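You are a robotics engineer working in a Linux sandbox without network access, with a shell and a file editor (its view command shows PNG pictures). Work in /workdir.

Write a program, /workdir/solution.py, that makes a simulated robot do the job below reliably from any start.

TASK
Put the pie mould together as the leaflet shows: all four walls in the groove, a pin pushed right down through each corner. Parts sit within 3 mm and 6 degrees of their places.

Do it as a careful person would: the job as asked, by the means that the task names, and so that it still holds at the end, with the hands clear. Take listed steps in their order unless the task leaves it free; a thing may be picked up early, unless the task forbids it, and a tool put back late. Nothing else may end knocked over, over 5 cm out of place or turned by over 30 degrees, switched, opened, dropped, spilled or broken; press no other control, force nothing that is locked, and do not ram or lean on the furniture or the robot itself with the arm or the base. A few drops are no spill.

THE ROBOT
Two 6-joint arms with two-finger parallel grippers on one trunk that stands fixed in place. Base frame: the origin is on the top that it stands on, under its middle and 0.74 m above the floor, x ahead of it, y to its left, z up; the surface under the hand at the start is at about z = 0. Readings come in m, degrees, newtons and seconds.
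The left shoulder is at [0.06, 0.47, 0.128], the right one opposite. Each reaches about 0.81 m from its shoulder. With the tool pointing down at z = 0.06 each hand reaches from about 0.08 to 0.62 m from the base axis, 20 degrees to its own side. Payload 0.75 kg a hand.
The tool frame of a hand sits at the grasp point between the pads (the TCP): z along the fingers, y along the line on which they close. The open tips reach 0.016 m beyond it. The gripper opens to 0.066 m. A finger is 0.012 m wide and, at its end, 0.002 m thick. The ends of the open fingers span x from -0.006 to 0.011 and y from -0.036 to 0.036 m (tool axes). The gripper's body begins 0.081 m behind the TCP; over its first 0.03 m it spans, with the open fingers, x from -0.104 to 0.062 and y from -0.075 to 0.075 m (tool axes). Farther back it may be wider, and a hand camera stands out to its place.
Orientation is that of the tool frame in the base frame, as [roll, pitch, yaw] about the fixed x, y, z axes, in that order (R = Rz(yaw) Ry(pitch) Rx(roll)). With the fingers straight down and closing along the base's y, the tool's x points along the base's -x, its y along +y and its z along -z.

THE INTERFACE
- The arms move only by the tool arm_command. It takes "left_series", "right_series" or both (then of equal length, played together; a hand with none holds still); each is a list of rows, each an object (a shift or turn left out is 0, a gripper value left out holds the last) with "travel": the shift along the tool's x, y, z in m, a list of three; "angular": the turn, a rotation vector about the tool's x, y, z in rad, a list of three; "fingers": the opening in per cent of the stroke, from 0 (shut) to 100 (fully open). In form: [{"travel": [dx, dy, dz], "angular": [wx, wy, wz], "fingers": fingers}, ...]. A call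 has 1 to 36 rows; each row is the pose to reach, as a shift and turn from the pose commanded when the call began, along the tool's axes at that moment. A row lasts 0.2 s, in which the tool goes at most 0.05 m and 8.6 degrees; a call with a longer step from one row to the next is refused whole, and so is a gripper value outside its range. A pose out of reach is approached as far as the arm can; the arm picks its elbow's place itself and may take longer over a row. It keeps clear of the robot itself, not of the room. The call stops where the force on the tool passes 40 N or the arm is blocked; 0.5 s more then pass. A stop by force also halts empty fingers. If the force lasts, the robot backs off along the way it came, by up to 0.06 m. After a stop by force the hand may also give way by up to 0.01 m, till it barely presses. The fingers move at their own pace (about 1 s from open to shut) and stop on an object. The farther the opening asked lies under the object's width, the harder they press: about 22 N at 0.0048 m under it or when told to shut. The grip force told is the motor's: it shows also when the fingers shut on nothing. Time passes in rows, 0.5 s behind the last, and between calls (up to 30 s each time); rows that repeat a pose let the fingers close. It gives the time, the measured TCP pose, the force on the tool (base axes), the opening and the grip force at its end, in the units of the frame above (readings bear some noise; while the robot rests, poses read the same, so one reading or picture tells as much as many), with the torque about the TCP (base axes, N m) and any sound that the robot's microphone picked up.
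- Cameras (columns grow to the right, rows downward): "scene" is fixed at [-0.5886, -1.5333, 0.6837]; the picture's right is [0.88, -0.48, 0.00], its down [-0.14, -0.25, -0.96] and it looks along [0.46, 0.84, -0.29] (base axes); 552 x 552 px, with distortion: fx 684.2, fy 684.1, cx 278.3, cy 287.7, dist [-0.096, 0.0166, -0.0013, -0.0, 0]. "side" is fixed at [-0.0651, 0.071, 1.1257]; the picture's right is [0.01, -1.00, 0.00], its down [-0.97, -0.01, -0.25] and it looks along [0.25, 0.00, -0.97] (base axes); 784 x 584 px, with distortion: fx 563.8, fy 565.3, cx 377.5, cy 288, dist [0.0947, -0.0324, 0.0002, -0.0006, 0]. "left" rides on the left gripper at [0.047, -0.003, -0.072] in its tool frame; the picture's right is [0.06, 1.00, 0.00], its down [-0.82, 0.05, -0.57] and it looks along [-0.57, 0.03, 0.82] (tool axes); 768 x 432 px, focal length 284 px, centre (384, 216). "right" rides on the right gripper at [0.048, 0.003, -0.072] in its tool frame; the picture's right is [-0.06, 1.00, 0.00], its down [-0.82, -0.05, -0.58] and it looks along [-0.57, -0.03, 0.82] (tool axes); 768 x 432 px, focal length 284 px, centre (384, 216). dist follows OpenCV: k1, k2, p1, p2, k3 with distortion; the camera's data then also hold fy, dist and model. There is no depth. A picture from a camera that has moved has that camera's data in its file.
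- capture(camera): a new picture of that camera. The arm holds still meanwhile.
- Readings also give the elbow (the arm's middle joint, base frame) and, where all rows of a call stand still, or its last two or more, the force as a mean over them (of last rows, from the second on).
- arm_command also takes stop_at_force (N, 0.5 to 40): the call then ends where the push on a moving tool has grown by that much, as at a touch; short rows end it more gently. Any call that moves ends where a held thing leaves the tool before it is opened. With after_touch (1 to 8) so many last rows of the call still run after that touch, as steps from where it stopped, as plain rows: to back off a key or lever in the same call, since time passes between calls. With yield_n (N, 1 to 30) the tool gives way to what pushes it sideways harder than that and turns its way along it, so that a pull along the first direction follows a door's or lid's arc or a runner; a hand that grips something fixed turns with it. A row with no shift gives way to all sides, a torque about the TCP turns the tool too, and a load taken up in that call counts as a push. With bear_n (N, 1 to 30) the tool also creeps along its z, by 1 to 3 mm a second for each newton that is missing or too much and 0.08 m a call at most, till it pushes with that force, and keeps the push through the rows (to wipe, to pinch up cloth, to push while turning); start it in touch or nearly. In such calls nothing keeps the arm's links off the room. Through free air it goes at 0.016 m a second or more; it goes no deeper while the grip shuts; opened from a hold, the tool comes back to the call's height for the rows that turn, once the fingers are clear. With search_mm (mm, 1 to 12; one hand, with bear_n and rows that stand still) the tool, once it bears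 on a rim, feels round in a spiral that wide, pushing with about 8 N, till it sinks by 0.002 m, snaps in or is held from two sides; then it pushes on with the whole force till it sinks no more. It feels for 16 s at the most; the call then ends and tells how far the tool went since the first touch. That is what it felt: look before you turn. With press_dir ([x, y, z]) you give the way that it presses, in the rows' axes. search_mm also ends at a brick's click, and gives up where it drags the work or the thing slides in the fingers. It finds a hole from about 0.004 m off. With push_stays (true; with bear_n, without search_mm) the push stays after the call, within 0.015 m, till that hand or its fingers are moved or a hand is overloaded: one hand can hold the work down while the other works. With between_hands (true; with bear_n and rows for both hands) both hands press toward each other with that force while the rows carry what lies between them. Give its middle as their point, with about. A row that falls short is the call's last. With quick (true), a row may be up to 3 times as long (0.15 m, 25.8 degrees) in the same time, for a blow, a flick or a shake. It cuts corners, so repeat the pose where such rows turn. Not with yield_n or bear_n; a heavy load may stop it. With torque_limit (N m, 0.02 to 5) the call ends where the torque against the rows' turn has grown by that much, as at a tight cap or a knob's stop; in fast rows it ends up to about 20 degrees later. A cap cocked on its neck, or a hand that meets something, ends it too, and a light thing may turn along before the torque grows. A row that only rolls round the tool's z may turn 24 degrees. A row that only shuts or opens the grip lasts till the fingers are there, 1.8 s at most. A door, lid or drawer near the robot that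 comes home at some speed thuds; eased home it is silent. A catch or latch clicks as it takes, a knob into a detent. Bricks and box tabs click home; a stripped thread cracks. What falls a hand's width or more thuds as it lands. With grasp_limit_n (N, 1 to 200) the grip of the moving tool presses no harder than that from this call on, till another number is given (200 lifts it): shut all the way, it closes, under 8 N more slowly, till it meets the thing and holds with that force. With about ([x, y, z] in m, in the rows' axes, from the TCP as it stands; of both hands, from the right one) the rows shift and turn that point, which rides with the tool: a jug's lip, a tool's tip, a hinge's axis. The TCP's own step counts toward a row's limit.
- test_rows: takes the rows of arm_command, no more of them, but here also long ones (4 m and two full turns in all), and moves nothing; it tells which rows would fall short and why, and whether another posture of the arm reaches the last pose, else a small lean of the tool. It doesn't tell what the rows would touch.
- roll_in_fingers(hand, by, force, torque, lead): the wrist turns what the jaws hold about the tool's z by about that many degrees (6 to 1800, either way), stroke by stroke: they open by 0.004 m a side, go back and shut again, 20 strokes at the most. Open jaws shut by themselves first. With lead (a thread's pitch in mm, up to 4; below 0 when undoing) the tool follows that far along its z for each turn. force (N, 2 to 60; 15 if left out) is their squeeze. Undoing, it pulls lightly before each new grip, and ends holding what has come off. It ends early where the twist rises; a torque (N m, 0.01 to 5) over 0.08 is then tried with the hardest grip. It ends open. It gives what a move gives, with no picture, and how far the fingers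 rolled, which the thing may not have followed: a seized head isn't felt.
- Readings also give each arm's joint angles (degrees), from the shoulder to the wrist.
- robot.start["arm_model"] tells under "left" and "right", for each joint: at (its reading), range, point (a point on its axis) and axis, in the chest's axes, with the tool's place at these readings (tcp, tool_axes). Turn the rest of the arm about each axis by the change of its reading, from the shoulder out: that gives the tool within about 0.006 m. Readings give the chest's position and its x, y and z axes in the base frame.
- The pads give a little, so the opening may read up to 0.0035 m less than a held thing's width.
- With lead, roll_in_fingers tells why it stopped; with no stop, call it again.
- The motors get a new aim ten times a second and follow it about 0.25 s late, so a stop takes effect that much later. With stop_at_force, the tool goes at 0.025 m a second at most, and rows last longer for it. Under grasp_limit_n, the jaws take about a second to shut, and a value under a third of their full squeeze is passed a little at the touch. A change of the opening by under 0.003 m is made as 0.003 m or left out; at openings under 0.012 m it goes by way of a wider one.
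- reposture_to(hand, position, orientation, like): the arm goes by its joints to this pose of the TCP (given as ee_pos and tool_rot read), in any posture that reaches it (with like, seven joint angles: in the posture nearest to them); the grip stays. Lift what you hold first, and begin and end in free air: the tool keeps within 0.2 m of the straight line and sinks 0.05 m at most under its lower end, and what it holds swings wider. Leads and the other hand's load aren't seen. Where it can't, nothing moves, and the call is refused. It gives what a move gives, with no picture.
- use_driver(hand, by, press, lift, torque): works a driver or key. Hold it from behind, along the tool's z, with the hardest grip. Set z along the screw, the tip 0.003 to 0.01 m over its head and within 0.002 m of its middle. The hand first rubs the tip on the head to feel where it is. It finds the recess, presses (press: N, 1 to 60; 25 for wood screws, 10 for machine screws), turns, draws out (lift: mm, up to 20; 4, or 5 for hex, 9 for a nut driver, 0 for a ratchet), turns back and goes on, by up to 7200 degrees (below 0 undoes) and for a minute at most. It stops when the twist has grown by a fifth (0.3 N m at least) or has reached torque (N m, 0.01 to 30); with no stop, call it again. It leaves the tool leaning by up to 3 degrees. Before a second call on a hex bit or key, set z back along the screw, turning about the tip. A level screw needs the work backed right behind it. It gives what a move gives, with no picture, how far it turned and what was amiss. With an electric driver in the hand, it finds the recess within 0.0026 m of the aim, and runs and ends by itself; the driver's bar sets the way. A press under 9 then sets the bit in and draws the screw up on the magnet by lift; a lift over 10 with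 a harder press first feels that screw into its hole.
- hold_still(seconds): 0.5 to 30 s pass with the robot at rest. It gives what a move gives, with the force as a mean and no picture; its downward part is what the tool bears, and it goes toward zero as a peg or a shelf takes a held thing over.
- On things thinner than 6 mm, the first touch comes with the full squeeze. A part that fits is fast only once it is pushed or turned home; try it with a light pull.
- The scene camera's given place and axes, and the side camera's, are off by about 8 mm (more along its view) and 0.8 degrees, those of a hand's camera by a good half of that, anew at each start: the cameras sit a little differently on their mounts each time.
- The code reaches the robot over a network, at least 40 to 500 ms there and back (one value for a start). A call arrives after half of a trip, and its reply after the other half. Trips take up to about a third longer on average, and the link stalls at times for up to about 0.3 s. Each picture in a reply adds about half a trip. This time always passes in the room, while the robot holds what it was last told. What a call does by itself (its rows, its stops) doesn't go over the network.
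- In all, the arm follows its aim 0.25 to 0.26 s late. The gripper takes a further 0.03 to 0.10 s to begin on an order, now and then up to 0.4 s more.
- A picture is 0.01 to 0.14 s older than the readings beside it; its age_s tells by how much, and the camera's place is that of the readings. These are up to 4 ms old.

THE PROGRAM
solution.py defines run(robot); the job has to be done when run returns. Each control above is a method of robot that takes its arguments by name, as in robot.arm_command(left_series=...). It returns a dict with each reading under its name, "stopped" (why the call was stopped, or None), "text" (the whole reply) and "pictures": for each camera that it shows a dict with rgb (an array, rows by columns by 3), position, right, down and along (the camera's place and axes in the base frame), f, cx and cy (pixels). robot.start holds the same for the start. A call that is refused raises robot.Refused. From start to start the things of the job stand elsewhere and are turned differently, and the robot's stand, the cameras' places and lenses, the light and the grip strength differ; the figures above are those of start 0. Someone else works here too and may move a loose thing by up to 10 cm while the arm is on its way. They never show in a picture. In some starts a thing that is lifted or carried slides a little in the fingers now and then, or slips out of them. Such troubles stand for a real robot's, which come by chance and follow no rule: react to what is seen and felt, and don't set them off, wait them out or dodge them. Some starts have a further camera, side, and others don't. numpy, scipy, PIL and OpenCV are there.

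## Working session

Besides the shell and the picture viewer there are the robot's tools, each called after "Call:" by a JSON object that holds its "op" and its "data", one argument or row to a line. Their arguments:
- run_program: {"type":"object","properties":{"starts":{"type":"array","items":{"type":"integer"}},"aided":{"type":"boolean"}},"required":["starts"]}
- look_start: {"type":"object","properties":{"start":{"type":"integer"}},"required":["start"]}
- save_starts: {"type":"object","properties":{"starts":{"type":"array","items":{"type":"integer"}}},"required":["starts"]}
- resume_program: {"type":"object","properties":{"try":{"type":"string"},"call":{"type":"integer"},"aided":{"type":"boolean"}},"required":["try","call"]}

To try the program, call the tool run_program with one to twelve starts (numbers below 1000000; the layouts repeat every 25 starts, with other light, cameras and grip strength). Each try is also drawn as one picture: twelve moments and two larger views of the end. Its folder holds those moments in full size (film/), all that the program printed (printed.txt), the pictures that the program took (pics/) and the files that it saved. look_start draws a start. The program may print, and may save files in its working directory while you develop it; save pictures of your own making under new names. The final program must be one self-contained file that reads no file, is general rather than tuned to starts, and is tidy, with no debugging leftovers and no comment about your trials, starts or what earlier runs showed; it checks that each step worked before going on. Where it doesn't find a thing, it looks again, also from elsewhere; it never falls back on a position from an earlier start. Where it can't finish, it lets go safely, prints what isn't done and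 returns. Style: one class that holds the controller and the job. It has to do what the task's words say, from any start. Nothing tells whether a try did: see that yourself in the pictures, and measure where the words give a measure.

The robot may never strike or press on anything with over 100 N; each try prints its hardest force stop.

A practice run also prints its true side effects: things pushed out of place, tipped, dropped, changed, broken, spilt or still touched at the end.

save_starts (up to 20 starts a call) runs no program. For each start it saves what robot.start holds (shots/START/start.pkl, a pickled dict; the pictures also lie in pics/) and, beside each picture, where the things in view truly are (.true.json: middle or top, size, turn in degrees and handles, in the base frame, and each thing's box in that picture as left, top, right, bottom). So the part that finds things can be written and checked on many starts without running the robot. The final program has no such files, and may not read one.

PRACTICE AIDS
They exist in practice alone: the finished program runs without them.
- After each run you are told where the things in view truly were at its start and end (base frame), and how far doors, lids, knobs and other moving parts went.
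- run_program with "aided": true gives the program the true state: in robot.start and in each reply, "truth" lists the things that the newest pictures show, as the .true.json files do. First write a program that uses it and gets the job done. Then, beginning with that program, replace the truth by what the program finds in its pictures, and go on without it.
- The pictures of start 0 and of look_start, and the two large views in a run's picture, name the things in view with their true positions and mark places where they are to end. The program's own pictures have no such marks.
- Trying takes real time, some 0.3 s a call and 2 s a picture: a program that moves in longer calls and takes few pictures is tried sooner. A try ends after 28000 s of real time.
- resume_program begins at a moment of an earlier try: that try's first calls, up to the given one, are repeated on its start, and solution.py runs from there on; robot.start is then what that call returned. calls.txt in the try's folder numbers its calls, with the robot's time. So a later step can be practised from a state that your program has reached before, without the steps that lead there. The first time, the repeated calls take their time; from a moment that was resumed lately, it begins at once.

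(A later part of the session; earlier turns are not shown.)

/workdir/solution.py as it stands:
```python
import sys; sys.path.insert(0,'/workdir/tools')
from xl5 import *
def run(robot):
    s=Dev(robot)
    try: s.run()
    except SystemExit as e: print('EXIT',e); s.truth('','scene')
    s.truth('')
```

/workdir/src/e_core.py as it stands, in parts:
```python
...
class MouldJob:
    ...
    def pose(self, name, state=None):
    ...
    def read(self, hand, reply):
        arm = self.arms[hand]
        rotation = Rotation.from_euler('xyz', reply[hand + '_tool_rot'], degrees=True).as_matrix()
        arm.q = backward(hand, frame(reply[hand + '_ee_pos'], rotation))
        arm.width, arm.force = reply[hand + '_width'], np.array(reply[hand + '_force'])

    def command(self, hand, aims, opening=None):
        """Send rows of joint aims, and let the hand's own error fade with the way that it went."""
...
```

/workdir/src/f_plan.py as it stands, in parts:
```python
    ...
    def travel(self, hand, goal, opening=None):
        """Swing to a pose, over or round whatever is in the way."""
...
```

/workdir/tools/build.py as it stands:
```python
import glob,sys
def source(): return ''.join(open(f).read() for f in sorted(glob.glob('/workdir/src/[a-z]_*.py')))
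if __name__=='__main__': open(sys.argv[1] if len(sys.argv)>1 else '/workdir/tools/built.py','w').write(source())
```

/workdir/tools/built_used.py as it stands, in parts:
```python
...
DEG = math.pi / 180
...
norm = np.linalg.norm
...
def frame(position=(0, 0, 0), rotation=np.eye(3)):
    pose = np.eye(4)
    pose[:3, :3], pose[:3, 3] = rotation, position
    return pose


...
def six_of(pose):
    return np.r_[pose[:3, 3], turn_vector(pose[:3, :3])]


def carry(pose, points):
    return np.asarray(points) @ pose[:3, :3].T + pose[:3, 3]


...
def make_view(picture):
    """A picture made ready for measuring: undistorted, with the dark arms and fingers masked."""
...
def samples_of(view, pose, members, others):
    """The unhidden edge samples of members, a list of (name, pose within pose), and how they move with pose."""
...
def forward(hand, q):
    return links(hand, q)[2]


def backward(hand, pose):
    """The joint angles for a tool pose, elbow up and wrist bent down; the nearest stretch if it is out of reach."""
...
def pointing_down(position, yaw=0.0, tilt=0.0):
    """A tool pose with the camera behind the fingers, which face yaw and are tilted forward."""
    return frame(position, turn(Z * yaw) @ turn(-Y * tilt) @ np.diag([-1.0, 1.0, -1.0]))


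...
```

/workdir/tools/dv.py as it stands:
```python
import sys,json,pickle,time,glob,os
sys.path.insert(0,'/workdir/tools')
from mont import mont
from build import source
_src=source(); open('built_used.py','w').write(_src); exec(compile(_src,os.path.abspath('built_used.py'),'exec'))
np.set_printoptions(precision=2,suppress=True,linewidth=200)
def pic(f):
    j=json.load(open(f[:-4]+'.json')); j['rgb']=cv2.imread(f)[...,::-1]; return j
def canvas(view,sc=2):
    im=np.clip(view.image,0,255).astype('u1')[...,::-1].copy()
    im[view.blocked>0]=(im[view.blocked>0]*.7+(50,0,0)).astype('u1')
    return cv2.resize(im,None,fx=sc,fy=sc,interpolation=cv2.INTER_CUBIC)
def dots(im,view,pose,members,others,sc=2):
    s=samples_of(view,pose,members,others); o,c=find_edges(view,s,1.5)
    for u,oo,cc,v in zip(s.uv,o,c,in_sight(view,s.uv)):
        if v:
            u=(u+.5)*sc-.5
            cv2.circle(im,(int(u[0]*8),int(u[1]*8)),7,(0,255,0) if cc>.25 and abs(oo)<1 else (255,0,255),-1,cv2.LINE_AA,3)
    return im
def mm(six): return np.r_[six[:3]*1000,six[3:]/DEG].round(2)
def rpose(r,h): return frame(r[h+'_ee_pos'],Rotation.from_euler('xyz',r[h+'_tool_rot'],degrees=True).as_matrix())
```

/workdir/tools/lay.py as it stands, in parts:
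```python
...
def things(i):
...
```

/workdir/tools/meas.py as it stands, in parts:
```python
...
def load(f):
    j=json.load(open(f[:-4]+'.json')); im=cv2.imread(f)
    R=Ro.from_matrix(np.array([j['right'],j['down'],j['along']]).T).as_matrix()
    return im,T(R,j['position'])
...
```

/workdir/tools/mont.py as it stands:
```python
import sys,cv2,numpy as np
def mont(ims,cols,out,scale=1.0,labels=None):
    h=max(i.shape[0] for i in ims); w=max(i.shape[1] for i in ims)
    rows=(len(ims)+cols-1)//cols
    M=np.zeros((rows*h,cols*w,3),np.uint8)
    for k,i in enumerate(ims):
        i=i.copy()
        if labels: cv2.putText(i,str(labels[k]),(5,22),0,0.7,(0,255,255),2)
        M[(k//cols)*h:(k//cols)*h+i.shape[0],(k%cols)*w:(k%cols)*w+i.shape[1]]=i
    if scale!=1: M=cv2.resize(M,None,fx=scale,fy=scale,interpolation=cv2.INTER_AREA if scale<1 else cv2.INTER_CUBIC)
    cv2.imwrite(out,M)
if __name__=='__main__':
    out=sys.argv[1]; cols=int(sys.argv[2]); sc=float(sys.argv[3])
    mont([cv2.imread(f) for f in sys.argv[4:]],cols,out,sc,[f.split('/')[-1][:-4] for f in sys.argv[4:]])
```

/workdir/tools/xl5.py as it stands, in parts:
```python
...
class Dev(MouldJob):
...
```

```bash
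cd /workdir; awk '/seat_pin/{n++} n==1' runs/021_start51/log.txt | tr -s ' ' | cut -c1-130 | head -38
```

```text
>> seat_pin right pin 1
 f r 26 err [-0.3 -2.9 -3.7 -1.3 0.6 0.3] [-1.4 -5.1 -2.3] 0.0029 z 0.200 e 41 
 search r base merit 1.04 m 0.59 n 244 at [148. -32.] 45
 o88 r base m 0.59 n 244 |x| 0.8 d [-0.9 1.6 1. 0.2 0.5 -0. ] 
 o88 r long wall 1 m 0.66 n 64 |x| 0.3 d [-0.1 -0. -0. 0. -0. 0. ] 
 o88 r pin 1 m 0.29 n 61 |x| 0.7 d [ 0.4 0.5 -0.3 0.2 0. 0.1] BAD
REL long wall 1 [-0.6 0. -0. -0. 0. -0. ]
REL pin 1 [-3.2 -4.9 90.9 -1.6 0.9 0.4]
 f r 3 err [ 0.2 0.4 -0.6 0.2 -0.1 0.4] [0.2 7. 1.7] 0.0029 z 0.192 e 46 
 o89 r base m 0.72 n 54 |x| 0.3 d [ 0. 0.5 0.2 0. 0. -0. ] 
 o89 r long wall 1 m 0.59 n 61 |x| 0.2 d [-0. -0.1 0. 0. 0. 0. ] 
 o89 r pin 1 m 0.33 n 61 |x| 0.7 d [ 1.6 0.4 -0.5 0.2 -0.6 0. ] 
REL long wall 1 [-0.6 0. -0. 0. 0. -0. ]
REL pin 1 [ 1.4 0.3 82.8 0.1 -0.7 0.4]
 f r 3 err [-0.5 -2.3 -0.2 -0.4 0.1 -0.4] [-0.2 0.6 -1.1] 0.0029 z 0.192 e 46 
 f r 3 err [-0.4 -0.7 0.3 -0.1 0.1 0. ] [ 0.3 0.9 -0.4] 0.0029 z 0.192 e 46 
 f r 3 err [-0. 0.7 -0. 0.2 0. 0.1] [0.6 6.8 0.9] 0.0029 z 0.192 e 46 
 f r 3 err [ 0.4 2.2 0.3 0.5 -0.1 0.1] [2.4 6.7 1.8] 0.0029 z 0.192 e 47 
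 trim False [ 0.4 2.4 -0.7 1. -0.2 0.1]
 f r 9 err [ 0.9 -1.1 -0.3 0.1 -0.1 0.2] [0.4 2.7 1.7] 0.0029 z 0.175 e 50 
 o90 r base m 0.68 n 61 |x| 0.5 d [-0.5 0. 0.5 -0. 0.1 0.2] 
 o90 r pin 1 m 0.33 n 43 |x| 0.5 d [ 0.3 0.4 -0.2 0.2 0.1 -0. ] 
REL pin 1 [ 0.3 -1.4 65.3 0.2 -0.2 -0.1]
 f r 17 err [ 0.2 -1.8 2.2 -0.1 0.1 -0.3] [-0.2 0.7 2.8] 0.0029 z 0.142 e 57 
 o91 r base m 0.70 n 62 |x| 0.4 d [-0.8 -0.2 -0. 0. 0.1 0.1] 
 o91 r pin 1 m 0.32 n 24 |x| 0.2 d [ 0.2 -0.1 -0.1 -0. 0. -0. ] 
REL pin 1 [-0.4 -1.3 32.3 -0. 0.1 -0.4]
 f r 17 err [ 1.8 1.2 13.3 0.8 -0.5 -0.3] [ 0.5 0.3 12.9] 0.0029 z 0.120 e 61 
 o92 r base m 0.67 n 63 |x| 0.3 d [-0.4 0.3 0.3 0. 0.1 -0.2] 
 o92 r pin 1 m 0.38 n 11 |x| 0.4 d [ 0. 0.2 -0.1 -0. 0. 0.1] 
REL pin 1 [ 2.6 -0.1 10.3 0.2 -0.9 -0. ]
!! SETBACK pin 1 does not go down
truth [('mould', [0.145, -0.034, 0.007], 45.0, 0), ('short', [0.217, 0.038, 0.044], -45.0, 16), ('long ', [0.119, -0.009, 0.044], 
 f r 13 err [-0.3 -1.8 -0.8 -0.6 0.2 -0. ] [-1.4 -6. -3.5] 0.0029 z 0.201 e 43 
>> oversee left ['short wall 1', 'short wall 2', 'long wall 1', 'long wall 2']
 f r 35 err [-3.3 2.2 -0.5 1.6 -0.4 -0.1] [-0.1 0.3 0.8] 0.0029 z 0.301 e 101 
 f l 30 err [-2.5 -2.1 -0.8 0.5 -1.3 0.2] [-0.8 2. -0.3] 0.066 z 0.192 e 66 
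 search l base merit 1.26 m 0.45 n 578 at [150. -33.] 46
```

```bash
cd /workdir/runs/021_start51; python -c "
import cv2,numpy as np
ims=[cv2.imread(f'o{n:03d}.jpg')[0:560,430:1130] for n in (89,90,91,92)]
cv2.imwrite('/tmp/m.png',np.vstack([np.hstack(ims[:2]),np.hstack(ims[2:])]))"
```

```text
(no output)
```

View /tmp/m.png

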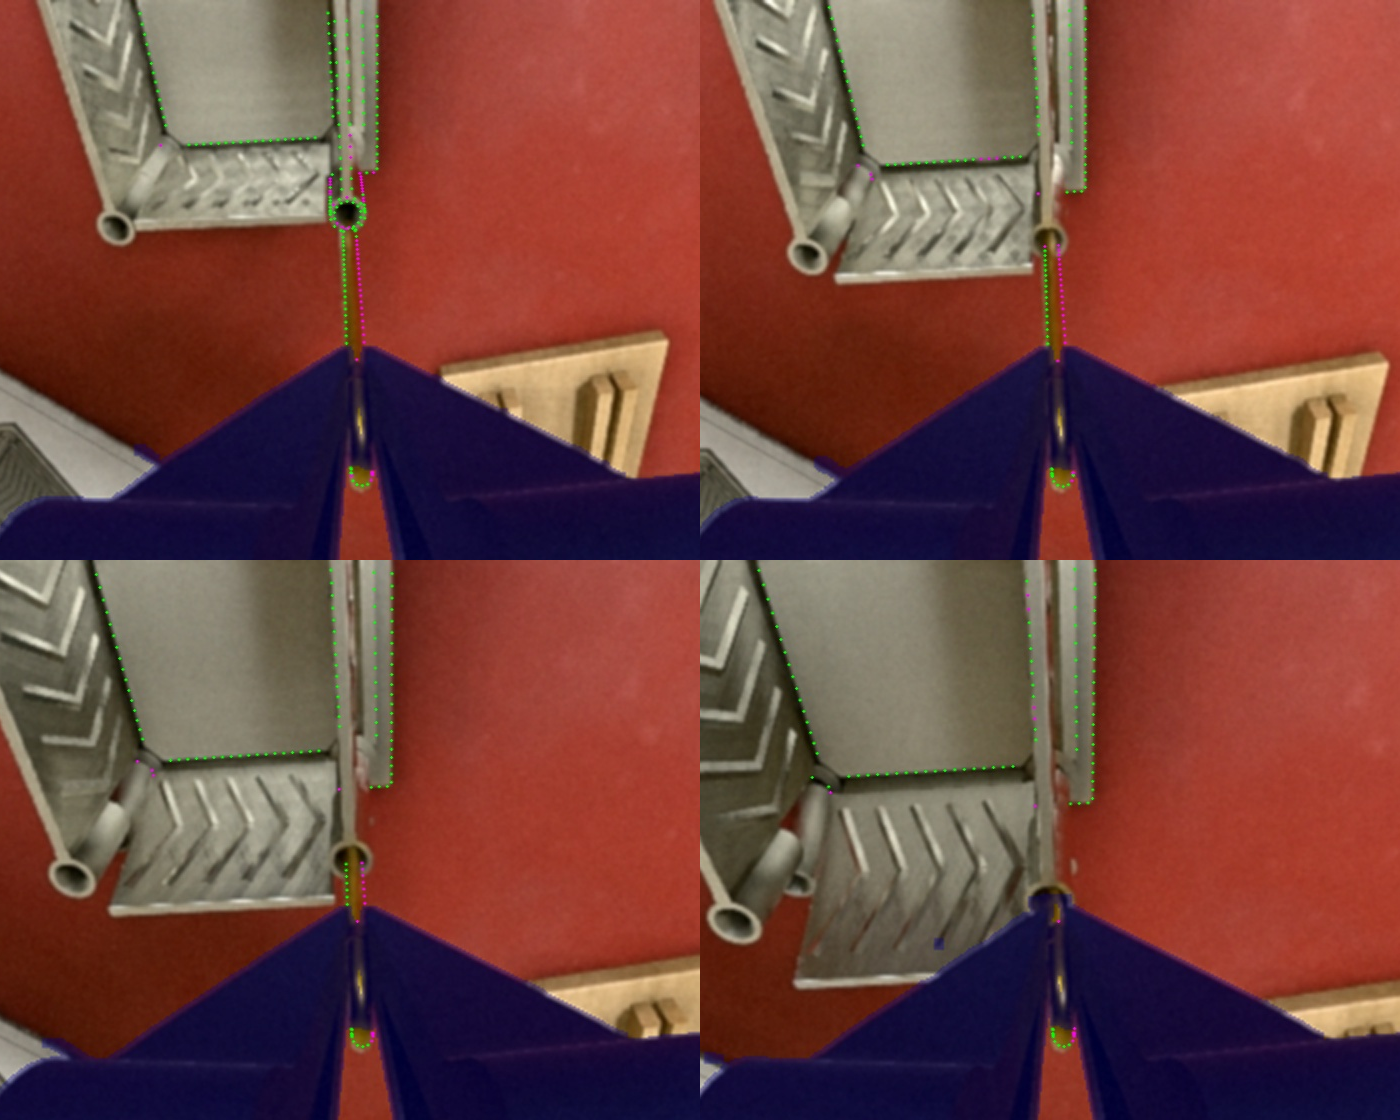

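```bash
cd /workdir
cat > tools/x6.py <<'E'
from xl5 import *
def run(robot):
    s=Dev(robot); rng=np.random.default_rng(0); data=[]
    for h,side in (('left',1),('right',-1)):
      for pos,yaw in (((.2,side*.05,.2),-side*1.2),((.15,side*.22,.18),0.),((.25,-side*.05,.2),-side*.5)):
        s.travel(h,pointing_down(pos,yaw),0.003); A=s.arms[h]
        for i in range(16):
            d=np.r_[0,0,0,rng.normal(size=3)*.35*DEG]; rows=(3,6)[i%2]
            q0,a0=A.q,A.aim
            s.command(h,[a0+d*x for x in np.linspace(0,1,rows+1)[1:]])
            data.append((h,pos,rows,a0,A.aim,q0,A.q))
        s.travel(h,RESTS[h])
    pickle.dump(data,open('data.pkl','wb'))
E
cp solution.py tools/devsol.py; printf "import sys; sys.path.insert(0,'/workdir/tools')\nfrom x6 import run\n" > solution.py
```

```text
(no output)
```

Call:
{"op": "run_program", "data": {
  "starts": [51],
  "aided": true
}}

```text
start 51: the program ran to its end; ended at 214 s after 108 calls; force stops 0; side effects: none; picture: runs/022_start51/film.png
truly, at the start (base frame, m): mould base middle [0.175, 0.012, 0.007], turned 36.0 degrees; short mould wall middle [0.285, -0.249, 0.052], turned -93.0 degrees; long mould wall middle [0.221, 0.307, 0.052], turned -127.0 degrees; short mould wall middle [0.345, -0.252, 0.052], turned -93.0 degrees; long mould wall middle [0.27, 0.271, 0.052], turned -127.0 degrees; corner pin middle [0.1, -0.183, 0.058], turned -106.0 degrees; corner pin middle [0.085, -0.225, 0.058], turned -106.0 degrees; corner pin middle [0.072, -0.268, 0.058], turned -106.0 degrees; corner pin middle [0.058, -0.314, 0.058], turned -106.0 degrees; leaflet middle [0.502, 0.038, 0.133], turned -95.0 degrees; wide rack middle [0.246, 0.289, 0.015], turned -127.0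 degrees; narrow rack middle [0.315, -0.25, 0.015], turned -93.0 degrees; pin block middle [0.079, -0.248, 0.018], turned -106.0 degrees
truly, at the end (base frame, m): mould base middle [0.175, 0.012, 0.007], turned 36.0 degrees; short mould wall middle [0.285, -0.249, 0.052], turned -93.0 degrees; long mould wall middle [0.221, 0.307, 0.052], turned -127.0 degrees; short mould wall middle [0.345, -0.252, 0.052], turned -93.0 degrees; long mould wall middle [0.27, 0.271, 0.052], turned -127.0 degrees; corner pin middle [0.1, -0.183, 0.058], turned -106.0 degrees; corner pin middle [0.085, -0.225, 0.058], turned -106.0 degrees; corner pin middle [0.072, -0.268, 0.058], turned -106.0 degrees; corner pin middle [0.058, -0.314, 0.058], turned -106.0 degrees; wide rack middle [0.246, 0.289, 0.015], turned -127.0 degrees; narrow rack middle [0.315, -0.25, 0.015], turned -93.0 degrees; pin block middle [0.079, -0.248, 0.018], turned -106.0 degrees
```

```bash
cd /workdir; python - <<'E'
import pickle,numpy as np
np.set_printoptions(precision=2,suppress=True,linewidth=200,floatmode='fixed')
D=pickle.load(open('runs/022_start51/data.pkl','rb'))
for h,pos,rows,a0,a1,q0,q1 in D[:16]+D[48:64]:
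    print(h[0],rows,'da',np.degrees(a1-a0)[3:],'dq',np.degrees(q1-q0),'a-q',np.degrees(a1-q1))
E
```

```text
l 3 da [ 0.04 -0.05  0.22] dq [-0.03  0.08 -0.11  0.03 -0.58  0.37] a-q [-0.13  0.07  0.08 -0.47  0.16  0.60]
l 6 da [ 0.04 -0.19  0.13] dq [-0.00 -0.05  0.11 -0.00 -0.07  0.50] a-q [-0.13  0.13 -0.03 -0.43  0.04  0.23]
l 3 da [ 0.46  0.33 -0.25] dq [-0.05 -0.02  0.01  0.50  0.13 -0.05] a-q [-0.07  0.14 -0.04 -0.47  0.25  0.03]
l 6 da [-0.44 -0.22  0.01] dq [ 0.02  0.09 -0.10 -0.20  0.10  0.02] a-q [-0.09  0.05  0.06 -0.71 -0.07  0.03]
l 3 da [-0.81 -0.08 -0.44] dq [-0.06 -0.09  0.15 -0.79 -0.40 -0.06] a-q [-0.03  0.14 -0.09 -0.74  0.25 -0.35]
l 6 da [-0.26 -0.19 -0.11] dq [ 0.00  0.06 -0.12 -0.51  0.34 -0.30] a-q [-0.04  0.08  0.03 -0.48 -0.28 -0.16]
l 3 da [ 0.14  0.36 -0.04] dq [-0.01 -0.01  0.04  0.01 -0.13 -0.11] a-q [-0.02  0.10 -0.01 -0.34  0.21 -0.09]
l 6 da [ 0.48 -0.23  0.12] dq [ 0.01  0.01  0.01 -0.00 -0.02  0.01] a-q [-0.03  0.09 -0.02  0.14 -0.01  0.02]
l 3 da [ 0.32  0.03 -0.26] dq [-0.02  0.08 -0.07  0.80  0.03 -0.02] a-q [-0.02  0.01  0.05 -0.35 -0.00 -0.22]
l 6 da [-0.32 -0.16  0.08] dq [ 0.01 -0.01  0.02 -0.19 -0.12  0.01] a-q [-0.02  0.02  0.03 -0.48 -0.04 -0.15]
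l 3 da [-0.35 -0.07 -0.06] dq [-0.02 -0.06  0.09  0.01 -0.13 -0.02] a-q [-0.01  0.08 -0.06 -0.83  0.01 -0.19]
l 6 da [0.19 0.08 0.12] dq [-0.01  0.07 -0.08 -0.01  0.11 -0.01] a-q [ 0.00  0.02  0.02 -0.64 -0.03 -0.05]
l 3 da [-0.23 -0.05  0.27] dq [-0.01 -0.01  0.01  0.00 -0.00 -0.01] a-q [ 0.02  0.02  0.01 -0.87 -0.07  0.23]
l 6 da [ 0.52 -0.44  0.53] dq [-0.00 -0.02  0.01  0.12 -0.39  0.10] a-q [ 0.02  0.04  0.00 -0.47 -0.12  0.66]
l 3 da [0.47 0.27 0.09] dq [-0.03 -0.03  0.09  0.49  0.07  0.06] a-q [ 0.05  0.07 -0.09 -0.49  0.08  0.70]
l 6 da [-0.11  0.51  0.69] dq [ 0.05  0.01  0.21 -0.03  0.46  1.05] a-q [ 0.01  0.06 -0.30 -0.57  0.13  0.33]
r 3 da [ 0.11 -0.13 -0.67] dq [ 0.15 -0.12  0.14 -0.21 -0.11 -0.25] a-q [ 0.08 -0.84  0.32  0.50 -0.14 -0.79]
r 6 da [-0.04 -0.28  0.38] dq [ 0.02  0.01  0.00 -0.00 -0.01 -0.18] a-q [ 0.06 -0.85  0.32  0.46 -0.40 -0.23]
r 3 da [-0.10  0.03 -0.30] dq [-0.01  0.00 -0.00 -0.10 -0.09 -0.01] a-q [ 0.07 -0.85  0.32  0.46 -0.28 -0.52]
r 6 da [-0.18 -0.00 -0.52] dq [ 0.01 -0.15  0.26 -0.11 -0.31 -0.49] a-q [ 0.06 -0.71  0.06  0.39  0.02 -0.56]
r 3 da [ 0.11 -0.04 -0.42] dq [ 0.06 -0.08  0.10 -0.10 -0.12 -0.24] a-q [-0.00 -0.63 -0.04  0.60  0.11 -0.73]
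r 6 da [-0.84  0.18 -0.10] dq [-0.02  0.02 -0.03 -0.50  0.01 -0.41] a-q [ 0.01 -0.65 -0.01  0.26  0.27 -0.42]
r 3 da [-0.19 -0.08  0.64] dq [ 0.01 -0.05  0.06 -0.09  0.30  0.01] a-q [ 0.00 -0.60 -0.07  0.17 -0.10  0.21]
r 6 da [-0.02  0.03 -0.52] dq [ 0.01 -0.00 -0.02 -0.11 -0.28 -0.08] a-q [-0.01 -0.60 -0.05  0.26  0.21 -0.23]
r 3 da [0.58 0.32 0.37] dq [ 0.02 -0.02 -0.02  0.31  0.43  0.01] a-q [-0.03 -0.58 -0.03  0.53  0.10  0.13]
r 6 da [0.02 0.32 0.13] dq [-0.01 -0.01  0.10  0.01  0.31 -0.02] a-q [-0.02 -0.57 -0.13  0.53  0.11  0.28]
r 3 da [ 0.21 -0.05 -0.52] dq [ 0.01 -0.05 -0.00  0.30  0.25  0.01] a-q [-0.03 -0.52 -0.13  0.44 -0.19 -0.25]
r 6 da [ 0.36 -0.68 -0.08] dq [ 0.01  0.00 -0.10  0.09 -0.40 -0.19] a-q [-0.04 -0.52 -0.02  0.72 -0.47 -0.15]
r 3 da [-0.07 -0.37  0.21] dq [-0.02 -0.04  0.06  0.08 -0.82 -0.01] a-q [-0.02 -0.48 -0.08  0.56 -0.01  0.08]
r 6 da [-0.07 -0.15  0.18] dq [ 0.01 -0.01 -0.03 -0.00  0.04  0.01] a-q [-0.03 -0.47 -0.06  0.49 -0.20  0.25]
r 3 da [-0.17  0.49  0.12] dq [ 0.04 -0.03  0.04 -0.10  0.09  0.34] a-q [-0.06 -0.44 -0.10  0.42  0.20  0.04]
r 6 da [-0.17 -0.68 -0.46] dq [-0.02 -0.04  0.04 -0.20 -0.20 -0.12] a-q [-0.04 -0.40 -0.14  0.46 -0.29 -0.30]
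```

```bash
cd /workdir; cat > tools/x6.py <<'E'
from xl5 import *
def run(robot):
    s=Dev(robot); rng=np.random.default_rng(0); data=[]
    W=np.r_[0,0,0,1,1,1]*DEG; ALL=np.r_[.7,1,1,1,1,1]*DEG; SIDE=np.r_[.7,0,0,1,1,1]*DEG
    for h,side in (('left',1),('right',-1)):
      for pos,yaw in (((.2,side*.05,.2),-side*1.2),((.2,-side*.08,.2),-side*.5)):
        s.travel(h,pointing_down(pos,yaw),0.003); A=s.arms[h]; c=A.aim.copy()
        up=backward(h,frame(Z*.014)@forward(h,c))-c
        P={'plain':[0*W]*3,
           'kickW':[k*W for k in (1,.7,.45,.25,.1,0)],
           'kickWfast':[k*W for k in (1,1,0)],
           'degW':[k*W for k in (.9,-.75,.6,-.45,.3,-.15,0)],
           'degA':[k*ALL for k in (.9,-.8,.7,-.6,.5,-.4,.3,-.2,.1,0)],
           'down':[k*up for k in (.6,1,1,.8,.6,.4,.2,.07,0)],
           'downkick':[k*up+k*SIDE for k in (.6,1,1,.8,.6,.4,.2,.07,0)],
           'downfast':[k*up+k*SIDE for k in (1,1,.5,0)],
           'downslow':[k*up+k*SIDE for k in (.6,1,*np.linspace(1,0,16))]}
        for name,p in P.items():
          for i in range(8):
            d=rng.normal(size=6)*.12*DEG*(W>0 if name.endswith('W') or 'Wf' in name else 1)
            s.command(h,[c+d+x for x in p]); data.append((h,pos,name,A.aim,A.q))
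      s.travel(h,RESTS[h])
    pickle.dump(data,open('data.pkl','wb'))
E
cat > tools/t14.py <<'E'
from dv import *
D=pickle.load(open(sys.argv[1],'rb'))
for name in dict.fromkeys(d[2] for d in D):
    out=[];J=[]
    for key in dict.fromkeys(d[:2] for d in D):
        R=[d for d in D if d[:2]==key and d[2]==name][1:]
        e=np.array([carry(forward(d[0],d[4]),Z*.09)-carry(forward(d[0],d[3]),Z*.09) for d in R])*1000
        out.append(e.std(0,ddof=1)); J.append(np.array([d[4]-d[3] for d in R]).std(0,ddof=1)/DEG)
    print(f'{name:10s}',np.round([norm(o[:2]) for o in out],2),'z',np.mean(out,0)[2].round(2),'joints',np.mean(J,0))
E
```

```text
(no output)
```

Call:
{"op": "run_program", "data": {
  "starts": [51],
  "aided": true
}}

```text
start 51: the program ran to its end; ended at 648 s after 294 calls; force stops 0; side effects: none; picture: runs/023_start51/film.png
truly, at the start (base frame, m): mould base middle [0.175, 0.012, 0.007], turned 36.0 degrees; short mould wall middle [0.285, -0.249, 0.052], turned -93.0 degrees; long mould wall middle [0.221, 0.307, 0.052], turned -127.0 degrees; short mould wall middle [0.345, -0.252, 0.052], turned -93.0 degrees; long mould wall middle [0.27, 0.271, 0.052], turned -127.0 degrees; corner pin middle [0.1, -0.183, 0.058], turned -106.0 degrees; corner pin middle [0.085, -0.225, 0.058], turned -106.0 degrees; corner pin middle [0.072, -0.268, 0.058], turned -106.0 degrees; corner pin middle [0.058, -0.314, 0.058], turned -106.0 degrees; leaflet middle [0.502, 0.038, 0.133], turned -95.0 degrees; wide rack middle [0.246, 0.289, 0.015], turned -127.0 degrees; narrow rack middle [0.315, -0.25, 0.015], turned -93.0 degrees; pin block middle [0.079, -0.248, 0.018], turned -106.0 degrees
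truly, at the end (base frame, m): mould base middle [0.175, 0.012, 0.007], turned 36.0 degrees; short mould wall middle [0.285, -0.249, 0.052], turned -93.0 degrees; long mould wall middle [0.221, 0.307, 0.052], turned -127.0 degrees; short mould wall middle [0.345, -0.252, 0.052], turned -93.0 degrees; long mould wall middle [0.27, 0.271, 0.052], turned -127.0 degrees; corner pin middle [0.1, -0.183, 0.058], turned -106.0 degrees; corner pin middle [0.085, -0.225, 0.058], turned -106.0 degrees; corner pin middle [0.072, -0.268, 0.058], turned -106.0 degrees; corner pin middle [0.058, -0.314, 0.058], turned -106.0 degrees; wide rack middle [0.246, 0.289, 0.015], turned -127.0 degrees; narrow rack middle [0.315, -0.25, 0.015], turned -93.0 degrees; pin block middle [0.079, -0.248, 0.018], turned -106.0 degrees
```

```bash
cd /workdir/tools; python t14.py ../runs/023_start51/data.pkl
```

```text
plain      [1.61 1.21 1.33 1.29] z 2.81 joints [0.1  0.41 0.97 0.11 0.67 0.13]
kickW      [1.04 0.81 0.7  1.64] z 0.96 joints [0.02 0.27 0.6  0.12 0.33 0.1 ]
kickWfast  [1.5  0.73 0.98 0.94] z 1.03 joints [0.02 0.34 0.69 0.12 0.47 0.09]
degW       [0.39 0.49 1.07 1.16] z 1.8 joints [0.02 0.38 0.97 0.09 0.54 0.09]
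degA       [0.9  1.11 1.25 0.83] z 2.58 joints [0.07 0.32 0.86 0.09 0.53 0.1 ]
down       [1.19 1.74 0.91 1.42] z 1.42 joints [0.11 0.48 0.97 0.11 0.65 0.08]
downkick   [0.26 0.79 0.86 1.26] z 2.28 joints [0.05 0.56 1.01 0.11 0.59 0.17]
downfast   [0.85 1.35 0.52 1.15] z 2.36 joints [0.07 0.64 1.34 0.11 0.85 0.14]
downslow   [0.73 0.96 0.79 1.17] z 2.47 joints [0.07 0.55 1.29 0.11 0.78 0.12]
```

```bash
cd /workdir/tools; python - <<'E'
from dv import *
D=pickle.load(open('../runs/023_start51/data.pkl','rb'))
for i in (0,1,2,3):
  R=D[72*i:72*i+72]
  print(R[0][:2])
  for k in range(0,72,8):
    e=np.array([carry(forward(d[0],d[4]),Z*.09)-carry(forward(d[0],d[3]),Z*.09) for d in R[k:k+8]])*1000
    if i in (0,2): print(f'{R[k][2]:9s}','x',e[:,0].round(1),'y',e[:,1].round(1),'z',e[:,2].round(1))
E
```

```text
('left', (0.2, 0.05, 0.2))
plain     x [ 1.4  0.9  2.  -0.9 -0.3  0.8 -0.2 -0.8] y [ 2.3  2.9  1.2 -0.9  0.6  0.1 -0.  -0. ] z [ 1.4  1.6 -0.8  1.1 -0.2 -0.1  0.7  1.2]
kickW     x [1.4 0.9 1.6 2.3 2.4 2.3 1.6 0.5] y [ 2.7 -0.2  0.9  1.   1.9  1.   2.   1.7] z [ 0.5  0.3  0.3  0.2  0.  -0.2 -0.3 -0.3]
kickWfast x [0.5 1.1 2.  1.7 1.3 0.1 1.7 0.8] y [0.7 0.3 2.6 2.3 0.9 4.5 2.  2.8] z [-0.8 -1.8 -1.6 -1.5 -1.5 -1.5 -0.8 -0.7]
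degW      x [-0.5  0.1  0.3  0.5  0.5  0.4  0.5  0. ] y [1.5 1.1 1.1 0.2 0.5 0.9 0.7 0.5] z [-0.8 -0.7 -0.7 -0.7 -0.3 -0.1 -0.7 -0.7]
degA      x [ 2.7  2.2  0.6 -0.1  1.2  1.9  0.8  1.4] y [0.4 2.3 2.1 3.1 2.  1.9 2.3 2. ] z [-2.8 -3.1 -3.4 -3.  -4.8 -2.1 -4.3 -4.3]
down      x [ 0.3  2.1 -0.2  2.2  1.1 -0.1  0.6  1.8] y [-1.8 -1.4 -1.6 -0.9 -0.8 -2.4 -1.2 -0.7] z [ 1.1  3.4 -0.4  2.4  1.7  1.9 -0.2  2. ]
downkick  x [5.3 4.7 4.8 4.3 4.6 4.6 4.6 4.9] y [0.2 0.2 0.2 0.6 0.3 0.  0.1 0.3] z [ 0.6  0.6  1.3  1.5  0.1  1.   1.4 -0.3]
downfast  x [5.6 4.6 4.7 4.8 5.2 4.1 3.  5.2] y [ 0.3 -0.   0.3  0.1  0.4 -0.3 -0.7 -0.4] z [-1.  -1.2  3.6  1.4  4.8  0.1  4.1  2. ]
downslow  x [5.  5.2 4.8 5.3 3.9 4.8 5.1 5. ] y [ 1.1  0.4  0.7  0.3 -0.7 -0.8  0.1 -0.1] z [-1.2 -0.3 -0.7  4.3  2.3  1.   0.4  0.9]
('left', (0.2, -0.08, 0.2))
('right', (0.2, -0.05, 0.2))
plain     x [ 4.   1.6  2.1  2.7  2.  -0.1  0.8  2.7] y [-0.4 -1.  -0.7 -0.6 -2.3 -1.1 -1.5 -2.9] z [-5.  -6.2 -5.5 -5.  -5.6 -5.  -3.4 -4.4]
kickW     x [ 2.   0.3  0.7 -0.   0.2 -0.2  1.   0.4] y [-2.5 -2.4 -1.8 -2.2 -1.8 -1.3 -1.7 -0.7] z [-4.6 -4.5 -4.1 -3.9 -3.7 -3.6 -3.6 -3.4]
kickWfast x [ 1.   1.1  1.4 -0.2  0.8  0.8 -0.1  0.6] y [-2.8 -3.1 -1.6 -1.6 -2.6 -3.1 -1.5 -3.1] z [-3.3 -3.2 -3.2 -3.1 -2.7 -2.6 -2.7 -2.4]
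degW      x [1.9 2.  2.7 1.3 1.6 1.3 1.6 1.6] y [-1.6 -0.9 -0.4 -0.9 -2.2 -3.1 -1.  -0.9] z [-2.5 -2.4 -1.9 -2.2 -2.4 -2.2 -2.1 -1.9]
degA      x [-0.2  1.1  1.2  0.9  1.7  1.7  0.3  1. ] y [-1.1 -1.3 -2.9 -2.5 -0.5 -1.7  0.3 -0.5] z [-2.3 -4.8 -3.5 -1.6 -2.7 -0.1 -0.9 -1.6]
down      x [1.5 1.4 0.4 1.4 2.1 0.3 0.8 0.2] y [1.9 1.4 1.5 1.7 0.1 0.9 0.9 1.4] z [2.5 0.7 2.2 2.6 1.4 1.2 0.6 1. ]
downkick  x [-0.9 -1.6 -2.1 -1.2 -1.2  0.  -0.1 -1.3] y [1.9 2.1 1.2 1.6 1.5 1.8 1.  1.6] z [3.1 1.8 0.4 1.7 2.8 3.  0.3 2.1]
downfast  x [-0.9 -0.8 -0.8 -1.5 -1.  -1.2 -0.2 -1.3] y [0.9 1.5 1.1 1.1 1.1 0.7 1.6 1.4] z [1.  4.3 0.1 0.6 1.6 1.2 2.2 3.1]
downslow  x [-1.5 -0.3 -0.2 -0.6 -1.  -1.2  0.2 -2.1] y [1.2 1.4 1.7 1.1 0.9 1.5 1.3 1.2] z [-1.9  0.8  2.4  4.1 -0.4  3.7  1.2  4. ]
('right', (0.2, 0.08, 0.2))
```

```bash
cd /workdir; cp tools/devsol.py solution.py; cat tools/lay.py; cat > tools/fits.py <<'E'
from dv import *
def load(run):
    recs=[]; f=open(f'/workdir/runs/{run}/fits.pkl','rb')
    while True:
        try: recs.append(pickle.load(f))
        except EOFError: break
    pics={}
    for j in glob.glob(f'/workdir/runs/{run}/pics/*.json'):
        if 'true' in j: continue
        d=json.load(open(j)); pics[j[:-5]+'.png']=np.array(d['position'])
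    for r in recs:
        r['run']=run; r['file']=min((k for k in pics if r['cam'].split()[0] in k.split('/')[-1]),key=lambda k:norm(pics[k]-r['at']))
    return recs
def view_of(r): return make_view(pic(r['file']))
E
ls runs/021_start52/pics | head -8; cd tools; python - <<'E'
from lay import things
for L in range(25):
    t=things(L); print(L,[(x['centre'][:2],x['yaw']) for x in t.get('leaflet',[])],end='; ')
E
grep -n -B8 "SETBACK the base" ../runs/021_start52/log.txt | tr -s ' ' | cut -c1-130 | grep -v truth
```

```text
import json,glob,numpy as np
def things(i):
    out={}
    for c in ('side','scene','left','right'):
        for j in (i,i+25):
            try: t=json.load(open(f'/workdir/shots/{j}/pics/000_{c}.true.json'))['things']
            except Exception: continue
            d={}
            for x in t: d.setdefault(x['name'],[]).append(x)
            for k,v in d.items():
                if len(v)>len(out.get(k,[])): out[k]=v
    return out
if __name__=='__main__':
  S={'L':np.array([.06,.47]),'R':np.array([.06,-.47])}
  for i in range(25):
    t=things(i); b=t['mould base'][0]; a=np.radians(b['yaw']); R=np.array([[np.cos(a),-np.sin(a)],[np.sin(a),np.cos(a)]]); c=np.array(b['centre'][:2])
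    s=f"{i:2d} base {c} {b['yaw']:5.0f} "
    for n,pl in (('short mould wall',[(92,0),(-92,0)]),('long mould wall',[(0,37),(0,-37)]),('corner pin',[(92,37),(92,-37),(-92,37),(-92,-37)])):
        p=np.array([x['centre'][:2] for x in t[n]]); h='L' if p[:,1].mean()>0 else 'R'; o='R' if h=='L' else 'L'
        d=np.linalg.norm(p-S[h],axis=1); d2=np.linalg.norm(p-S[o],axis=1)
        q=c+np.array(pl)@R.T/1000; e=np.linalg.norm(q-S[h],axis=1)
        s+=f"| {n[:5]} {h} pick {d.min():.2f}-{d.max():.2f} (o {d2.min():.2f}) put {e.min():.2f}-{e.max():.2f} "
    print(s, t.get('leaflet',[{'centre':0}])[0]['centre'])
  print(t['pin block'])
000_left.json
000_left.png
000_right.json
000_right.png
000_scene.json
000_scene.png
000_side.json
000_side.png
0 [([0.491, -0.119], -94.0)]; 1 [([0.502, 0.038], -95.0)]; 2 [([0.504, -0.111], -92.0)]; 3 []; 4 []; 5 []; 6 []; 7 []; 8 []; 9 [([0.475, -0.05], -102.0)]; 10 [([0.443, -0.001], -107.0)]; 11 [([0.459, 0.169], -92.0)]; 12 []; 13 [([0.391, 0.011], -89.0)]; 14 []; 15 [([0.368, -0.029], -89.0)]; 16 []; 17 []; 18 []; 19 []; 20 [([0.489, 0.149], -92.0)]; 21 []; 22 []; 23 [([0.451, 0.011], -71.0)]; 24 [([0.404, -0.013], -91.0)]; 292-REL short wall 1 [ 0.2 -0. -0. 0.1 -0. 0. ]
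293-REL short wall 2 [-0.4 -0. -0. -2.2 0. -0. ]
294-TILTS [('short', [0.235, 0.019, 0.044], 6), ('short', [0.109, -0.116, 0.044], 6)]
295->> seat_wall left long wall 1
296- f r 28 err [-0.2 1.5 -0.6 1.7 -0.1 0.8] [1.2 1. 0.9] 0.066 z 0.299 e 100 
297- f l 31 err [-3.1 -2.3 -1.6 0.7 -1.4 0.1] [ 0.4 -0.5 -0.5] 0.0022 z 0.172 e 69 
298- search l base merit 1.07 m 0.65 n 135 at [206. -7.] 47
299- o47 l base m 0.51 n 257 |x| 0.7 d [ 1.4 -0.8 0.3 0.1 -0.1 -0.3] BAD
300:!! SETBACK the base is not where it was
--
387-REL short wall 1 [ 0.6 -0. -0. 0. -0. 0. ]
388-REL short wall 2 [-0.3 -0. -0. -2.2 -0. -0. ]
389-TILTS [('short', [0.235, 0.016, 0.044], 6), ('short', [0.111, -0.121, 0.044], 6)]
390->> seat_wall left long wall 1
391- f r 27 err [-1.1 2.6 -0.4 1.6 -0.3 0.9] [2.2 1.9 1.3] 0.066 z 0.299 e 101 
392- f l 31 err [-9.5 -3.7 -2.6 0.5 -0.4 0.4] [ 0.6 -0.1 0.2] 0.0022 z 0.171 e 67 
393- search l base merit 1.01 m 0.58 n 114 at [210. -9.] 48
394- o60 l base m 0.50 n 220 |x| 1.5 d [ 1.9 -1.2 1.1 0.1 0.5 -0. ] BAD
395:!! SETBACK the base is not where it was
```

```bash
cd /workdir/tools; cat > t15.py <<'E'
from fits import *
import re
# lean cases: oversee fits with the true lean of that wall
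def cases(run):
    recs=[r for r in load(run) if r['step']=='oversee' and 'wall' in r['name']]
    log=open(f'/workdir/runs/{run}/log.txt').read().split('\n'); out=[]
    for r in recs:
        i=next(i for i,l in enumerate(log) if l.strip().startswith(f"o{r['n']} ") and r['name'] in l)
        T=next((eval(l[6:]) for l in log[i:] if l.startswith('TILTS')),None)
        if not T: continue
        v=view_of(r); c=carry(v.pose@r['pose'],Z*.04)
        r['true']=min(T,key=lambda t:norm(t[1][:2]-c[:2]))[2]; out.append(r)
    return out
if __name__=='__main__':
    C=[r for k in (51,52,54,55,56,57,59) for r in cases(f'021_start{k}')]
    pickle.dump(C,open('lean.pkl','wb'))
    for i,r in enumerate(C):
        l=six_of(inv(r['pose'])@r['result'])[3]/DEG
        if abs(abs(l)-r['true'])>1.3: print(i,r['run'][-2:],r['n'],r['name'],f"{l:.1f} true {r['true']} m {r['match']:.2f}")
    print(len(C))
E
python t15.py
```

```text
26 51 93 short wall 1 -4.0 true 14 m 0.30
28 51 93 long wall 1 7.6 true 0 m 0.41
30 51 96 short wall 1 -5.1 true 14 m 0.28
32 51 96 long wall 1 7.9 true 0 m 0.44
34 51 99 short wall 1 -5.7 true 14 m 0.27
36 51 99 long wall 1 7.7 true 0 m 0.44
38 51 102 short wall 1 -5.1 true 14 m 0.31
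40 51 102 long wall 1 7.9 true 0 m 0.43
42 51 105 short wall 1 -5.1 true 14 m 0.27
44 51 105 long wall 1 7.7 true 0 m 0.44
46 51 108 short wall 1 -6.1 true 14 m 0.30
48 51 108 long wall 1 7.7 true 0 m 0.41
51 52 26 short wall 2 2.8 true 6 m 0.64
53 52 31 short wall 2 3.0 true 6 m 0.64
54 52 36 short wall 1 0.1 true 6 m 0.53
56 52 46 short wall 1 0.1 true 6 m 0.41
57 52 46 short wall 2 -2.2 true 6 m 0.47
58 52 53 short wall 1 0.0 true 6 m 0.37
59 52 53 short wall 2 -2.2 true 6 m 0.48
60 52 59 short wall 1 0.0 true 6 m 0.39
61 52 59 short wall 2 -2.2 true 6 m 0.48
62 52 66 short wall 1 0.1 true 6 m 0.35
63 52 66 short wall 2 -2.2 true 6 m 0.49
66 52 72 long wall 1 0.0 true 4 m 0.71
69 52 82 long wall 1 0.0 true 4 m 0.41
72 52 88 long wall 1 0.8 true 4 m 0.51
88 54 38 long wall 1 0.2 true 2 m 0.57
90 54 48 short wall 2 -2.7 true 6 m 0.48
91 54 48 long wall 1 0.0 true 2 m 0.61
92 54 48 long wall 2 -0.0 true 2 m 0.79
95 54 52 long wall 1 -2.3 true 0 m 0.62
96 54 52 long wall 2 -0.1 true 2 m 0.78
99 54 58 long wall 1 -1.8 true 0 m 0.65
100 54 58 long wall 2 -2.1 true 4 m 0.77
112 55 26 short wall 2 -0.1 true 2 m 0.53
113 55 36 short wall 1 -4.6 true 6 m 0.57
117 55 48 short wall 1 -3.5 true 6 m 0.64
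118 55 48 short wall 2 -2.9 true 6 m 0.48
119 55 54 short wall 1 -2.2 true 6 m 0.61
120 55 54 short wall 2 -2.4 true 6 m 0.44
121 55 60 short wall 1 -1.8 true 6 m 0.64
122 55 60 short wall 2 -9.8 true 6 m 0.46
142 56 30 short wall 1 -2.9 true 6 m 0.62
144 56 40 short wall 1 -2.6 true 6 m 0.66
145 56 40 short wall 2 -4.7 true 6 m 0.65
148 56 50 short wall 2 0.3 true 6 m 0.59
150 56 50 long wall 2 -0.1 true 2 m 0.66
152 56 54 short wall 2 -4.5 true 6 m 0.65
165 57 27 short wall 1 -2.7 true 6 m 0.46
169 57 43 short wall 1 -3.0 true 6 m 0.47
171 57 43 long wall 1 0.2 true 3 m 0.33
181 57 61 short wall 2 -0.4 true 2 m 0.57
185 57 65 short wall 2 -0.3 true 2 m 0.57
209
```

```bash
cd /workdir/tools; cat > t16.py <<'E'
from fits import *
C=pickle.load(open('lean.pkl','rb')); ims=[]
for i in map(int,sys.argv[1:]):
    r=C[i]; v=view_of(r); sc=4; im=canvas(v,sc); dots(im,v,r['result'],r['members'],r['others'],sc)
    uv=samples_of(v,r['result'],r['members'],r['others']).uv; c=((uv.min(0)+uv.max(0))/2*sc).astype(int)
    im=cv2.copyMakeBorder(im,300,300,380,380,0); ims.append(im[c[1]+80:c[1]+520,c[0]:c[0]+760])
mont(ims,2,'/tmp/m.png',1,sys.argv[1:])
E
python t16.py 51 54 119 148 165 90
```

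```text
(no output)
```

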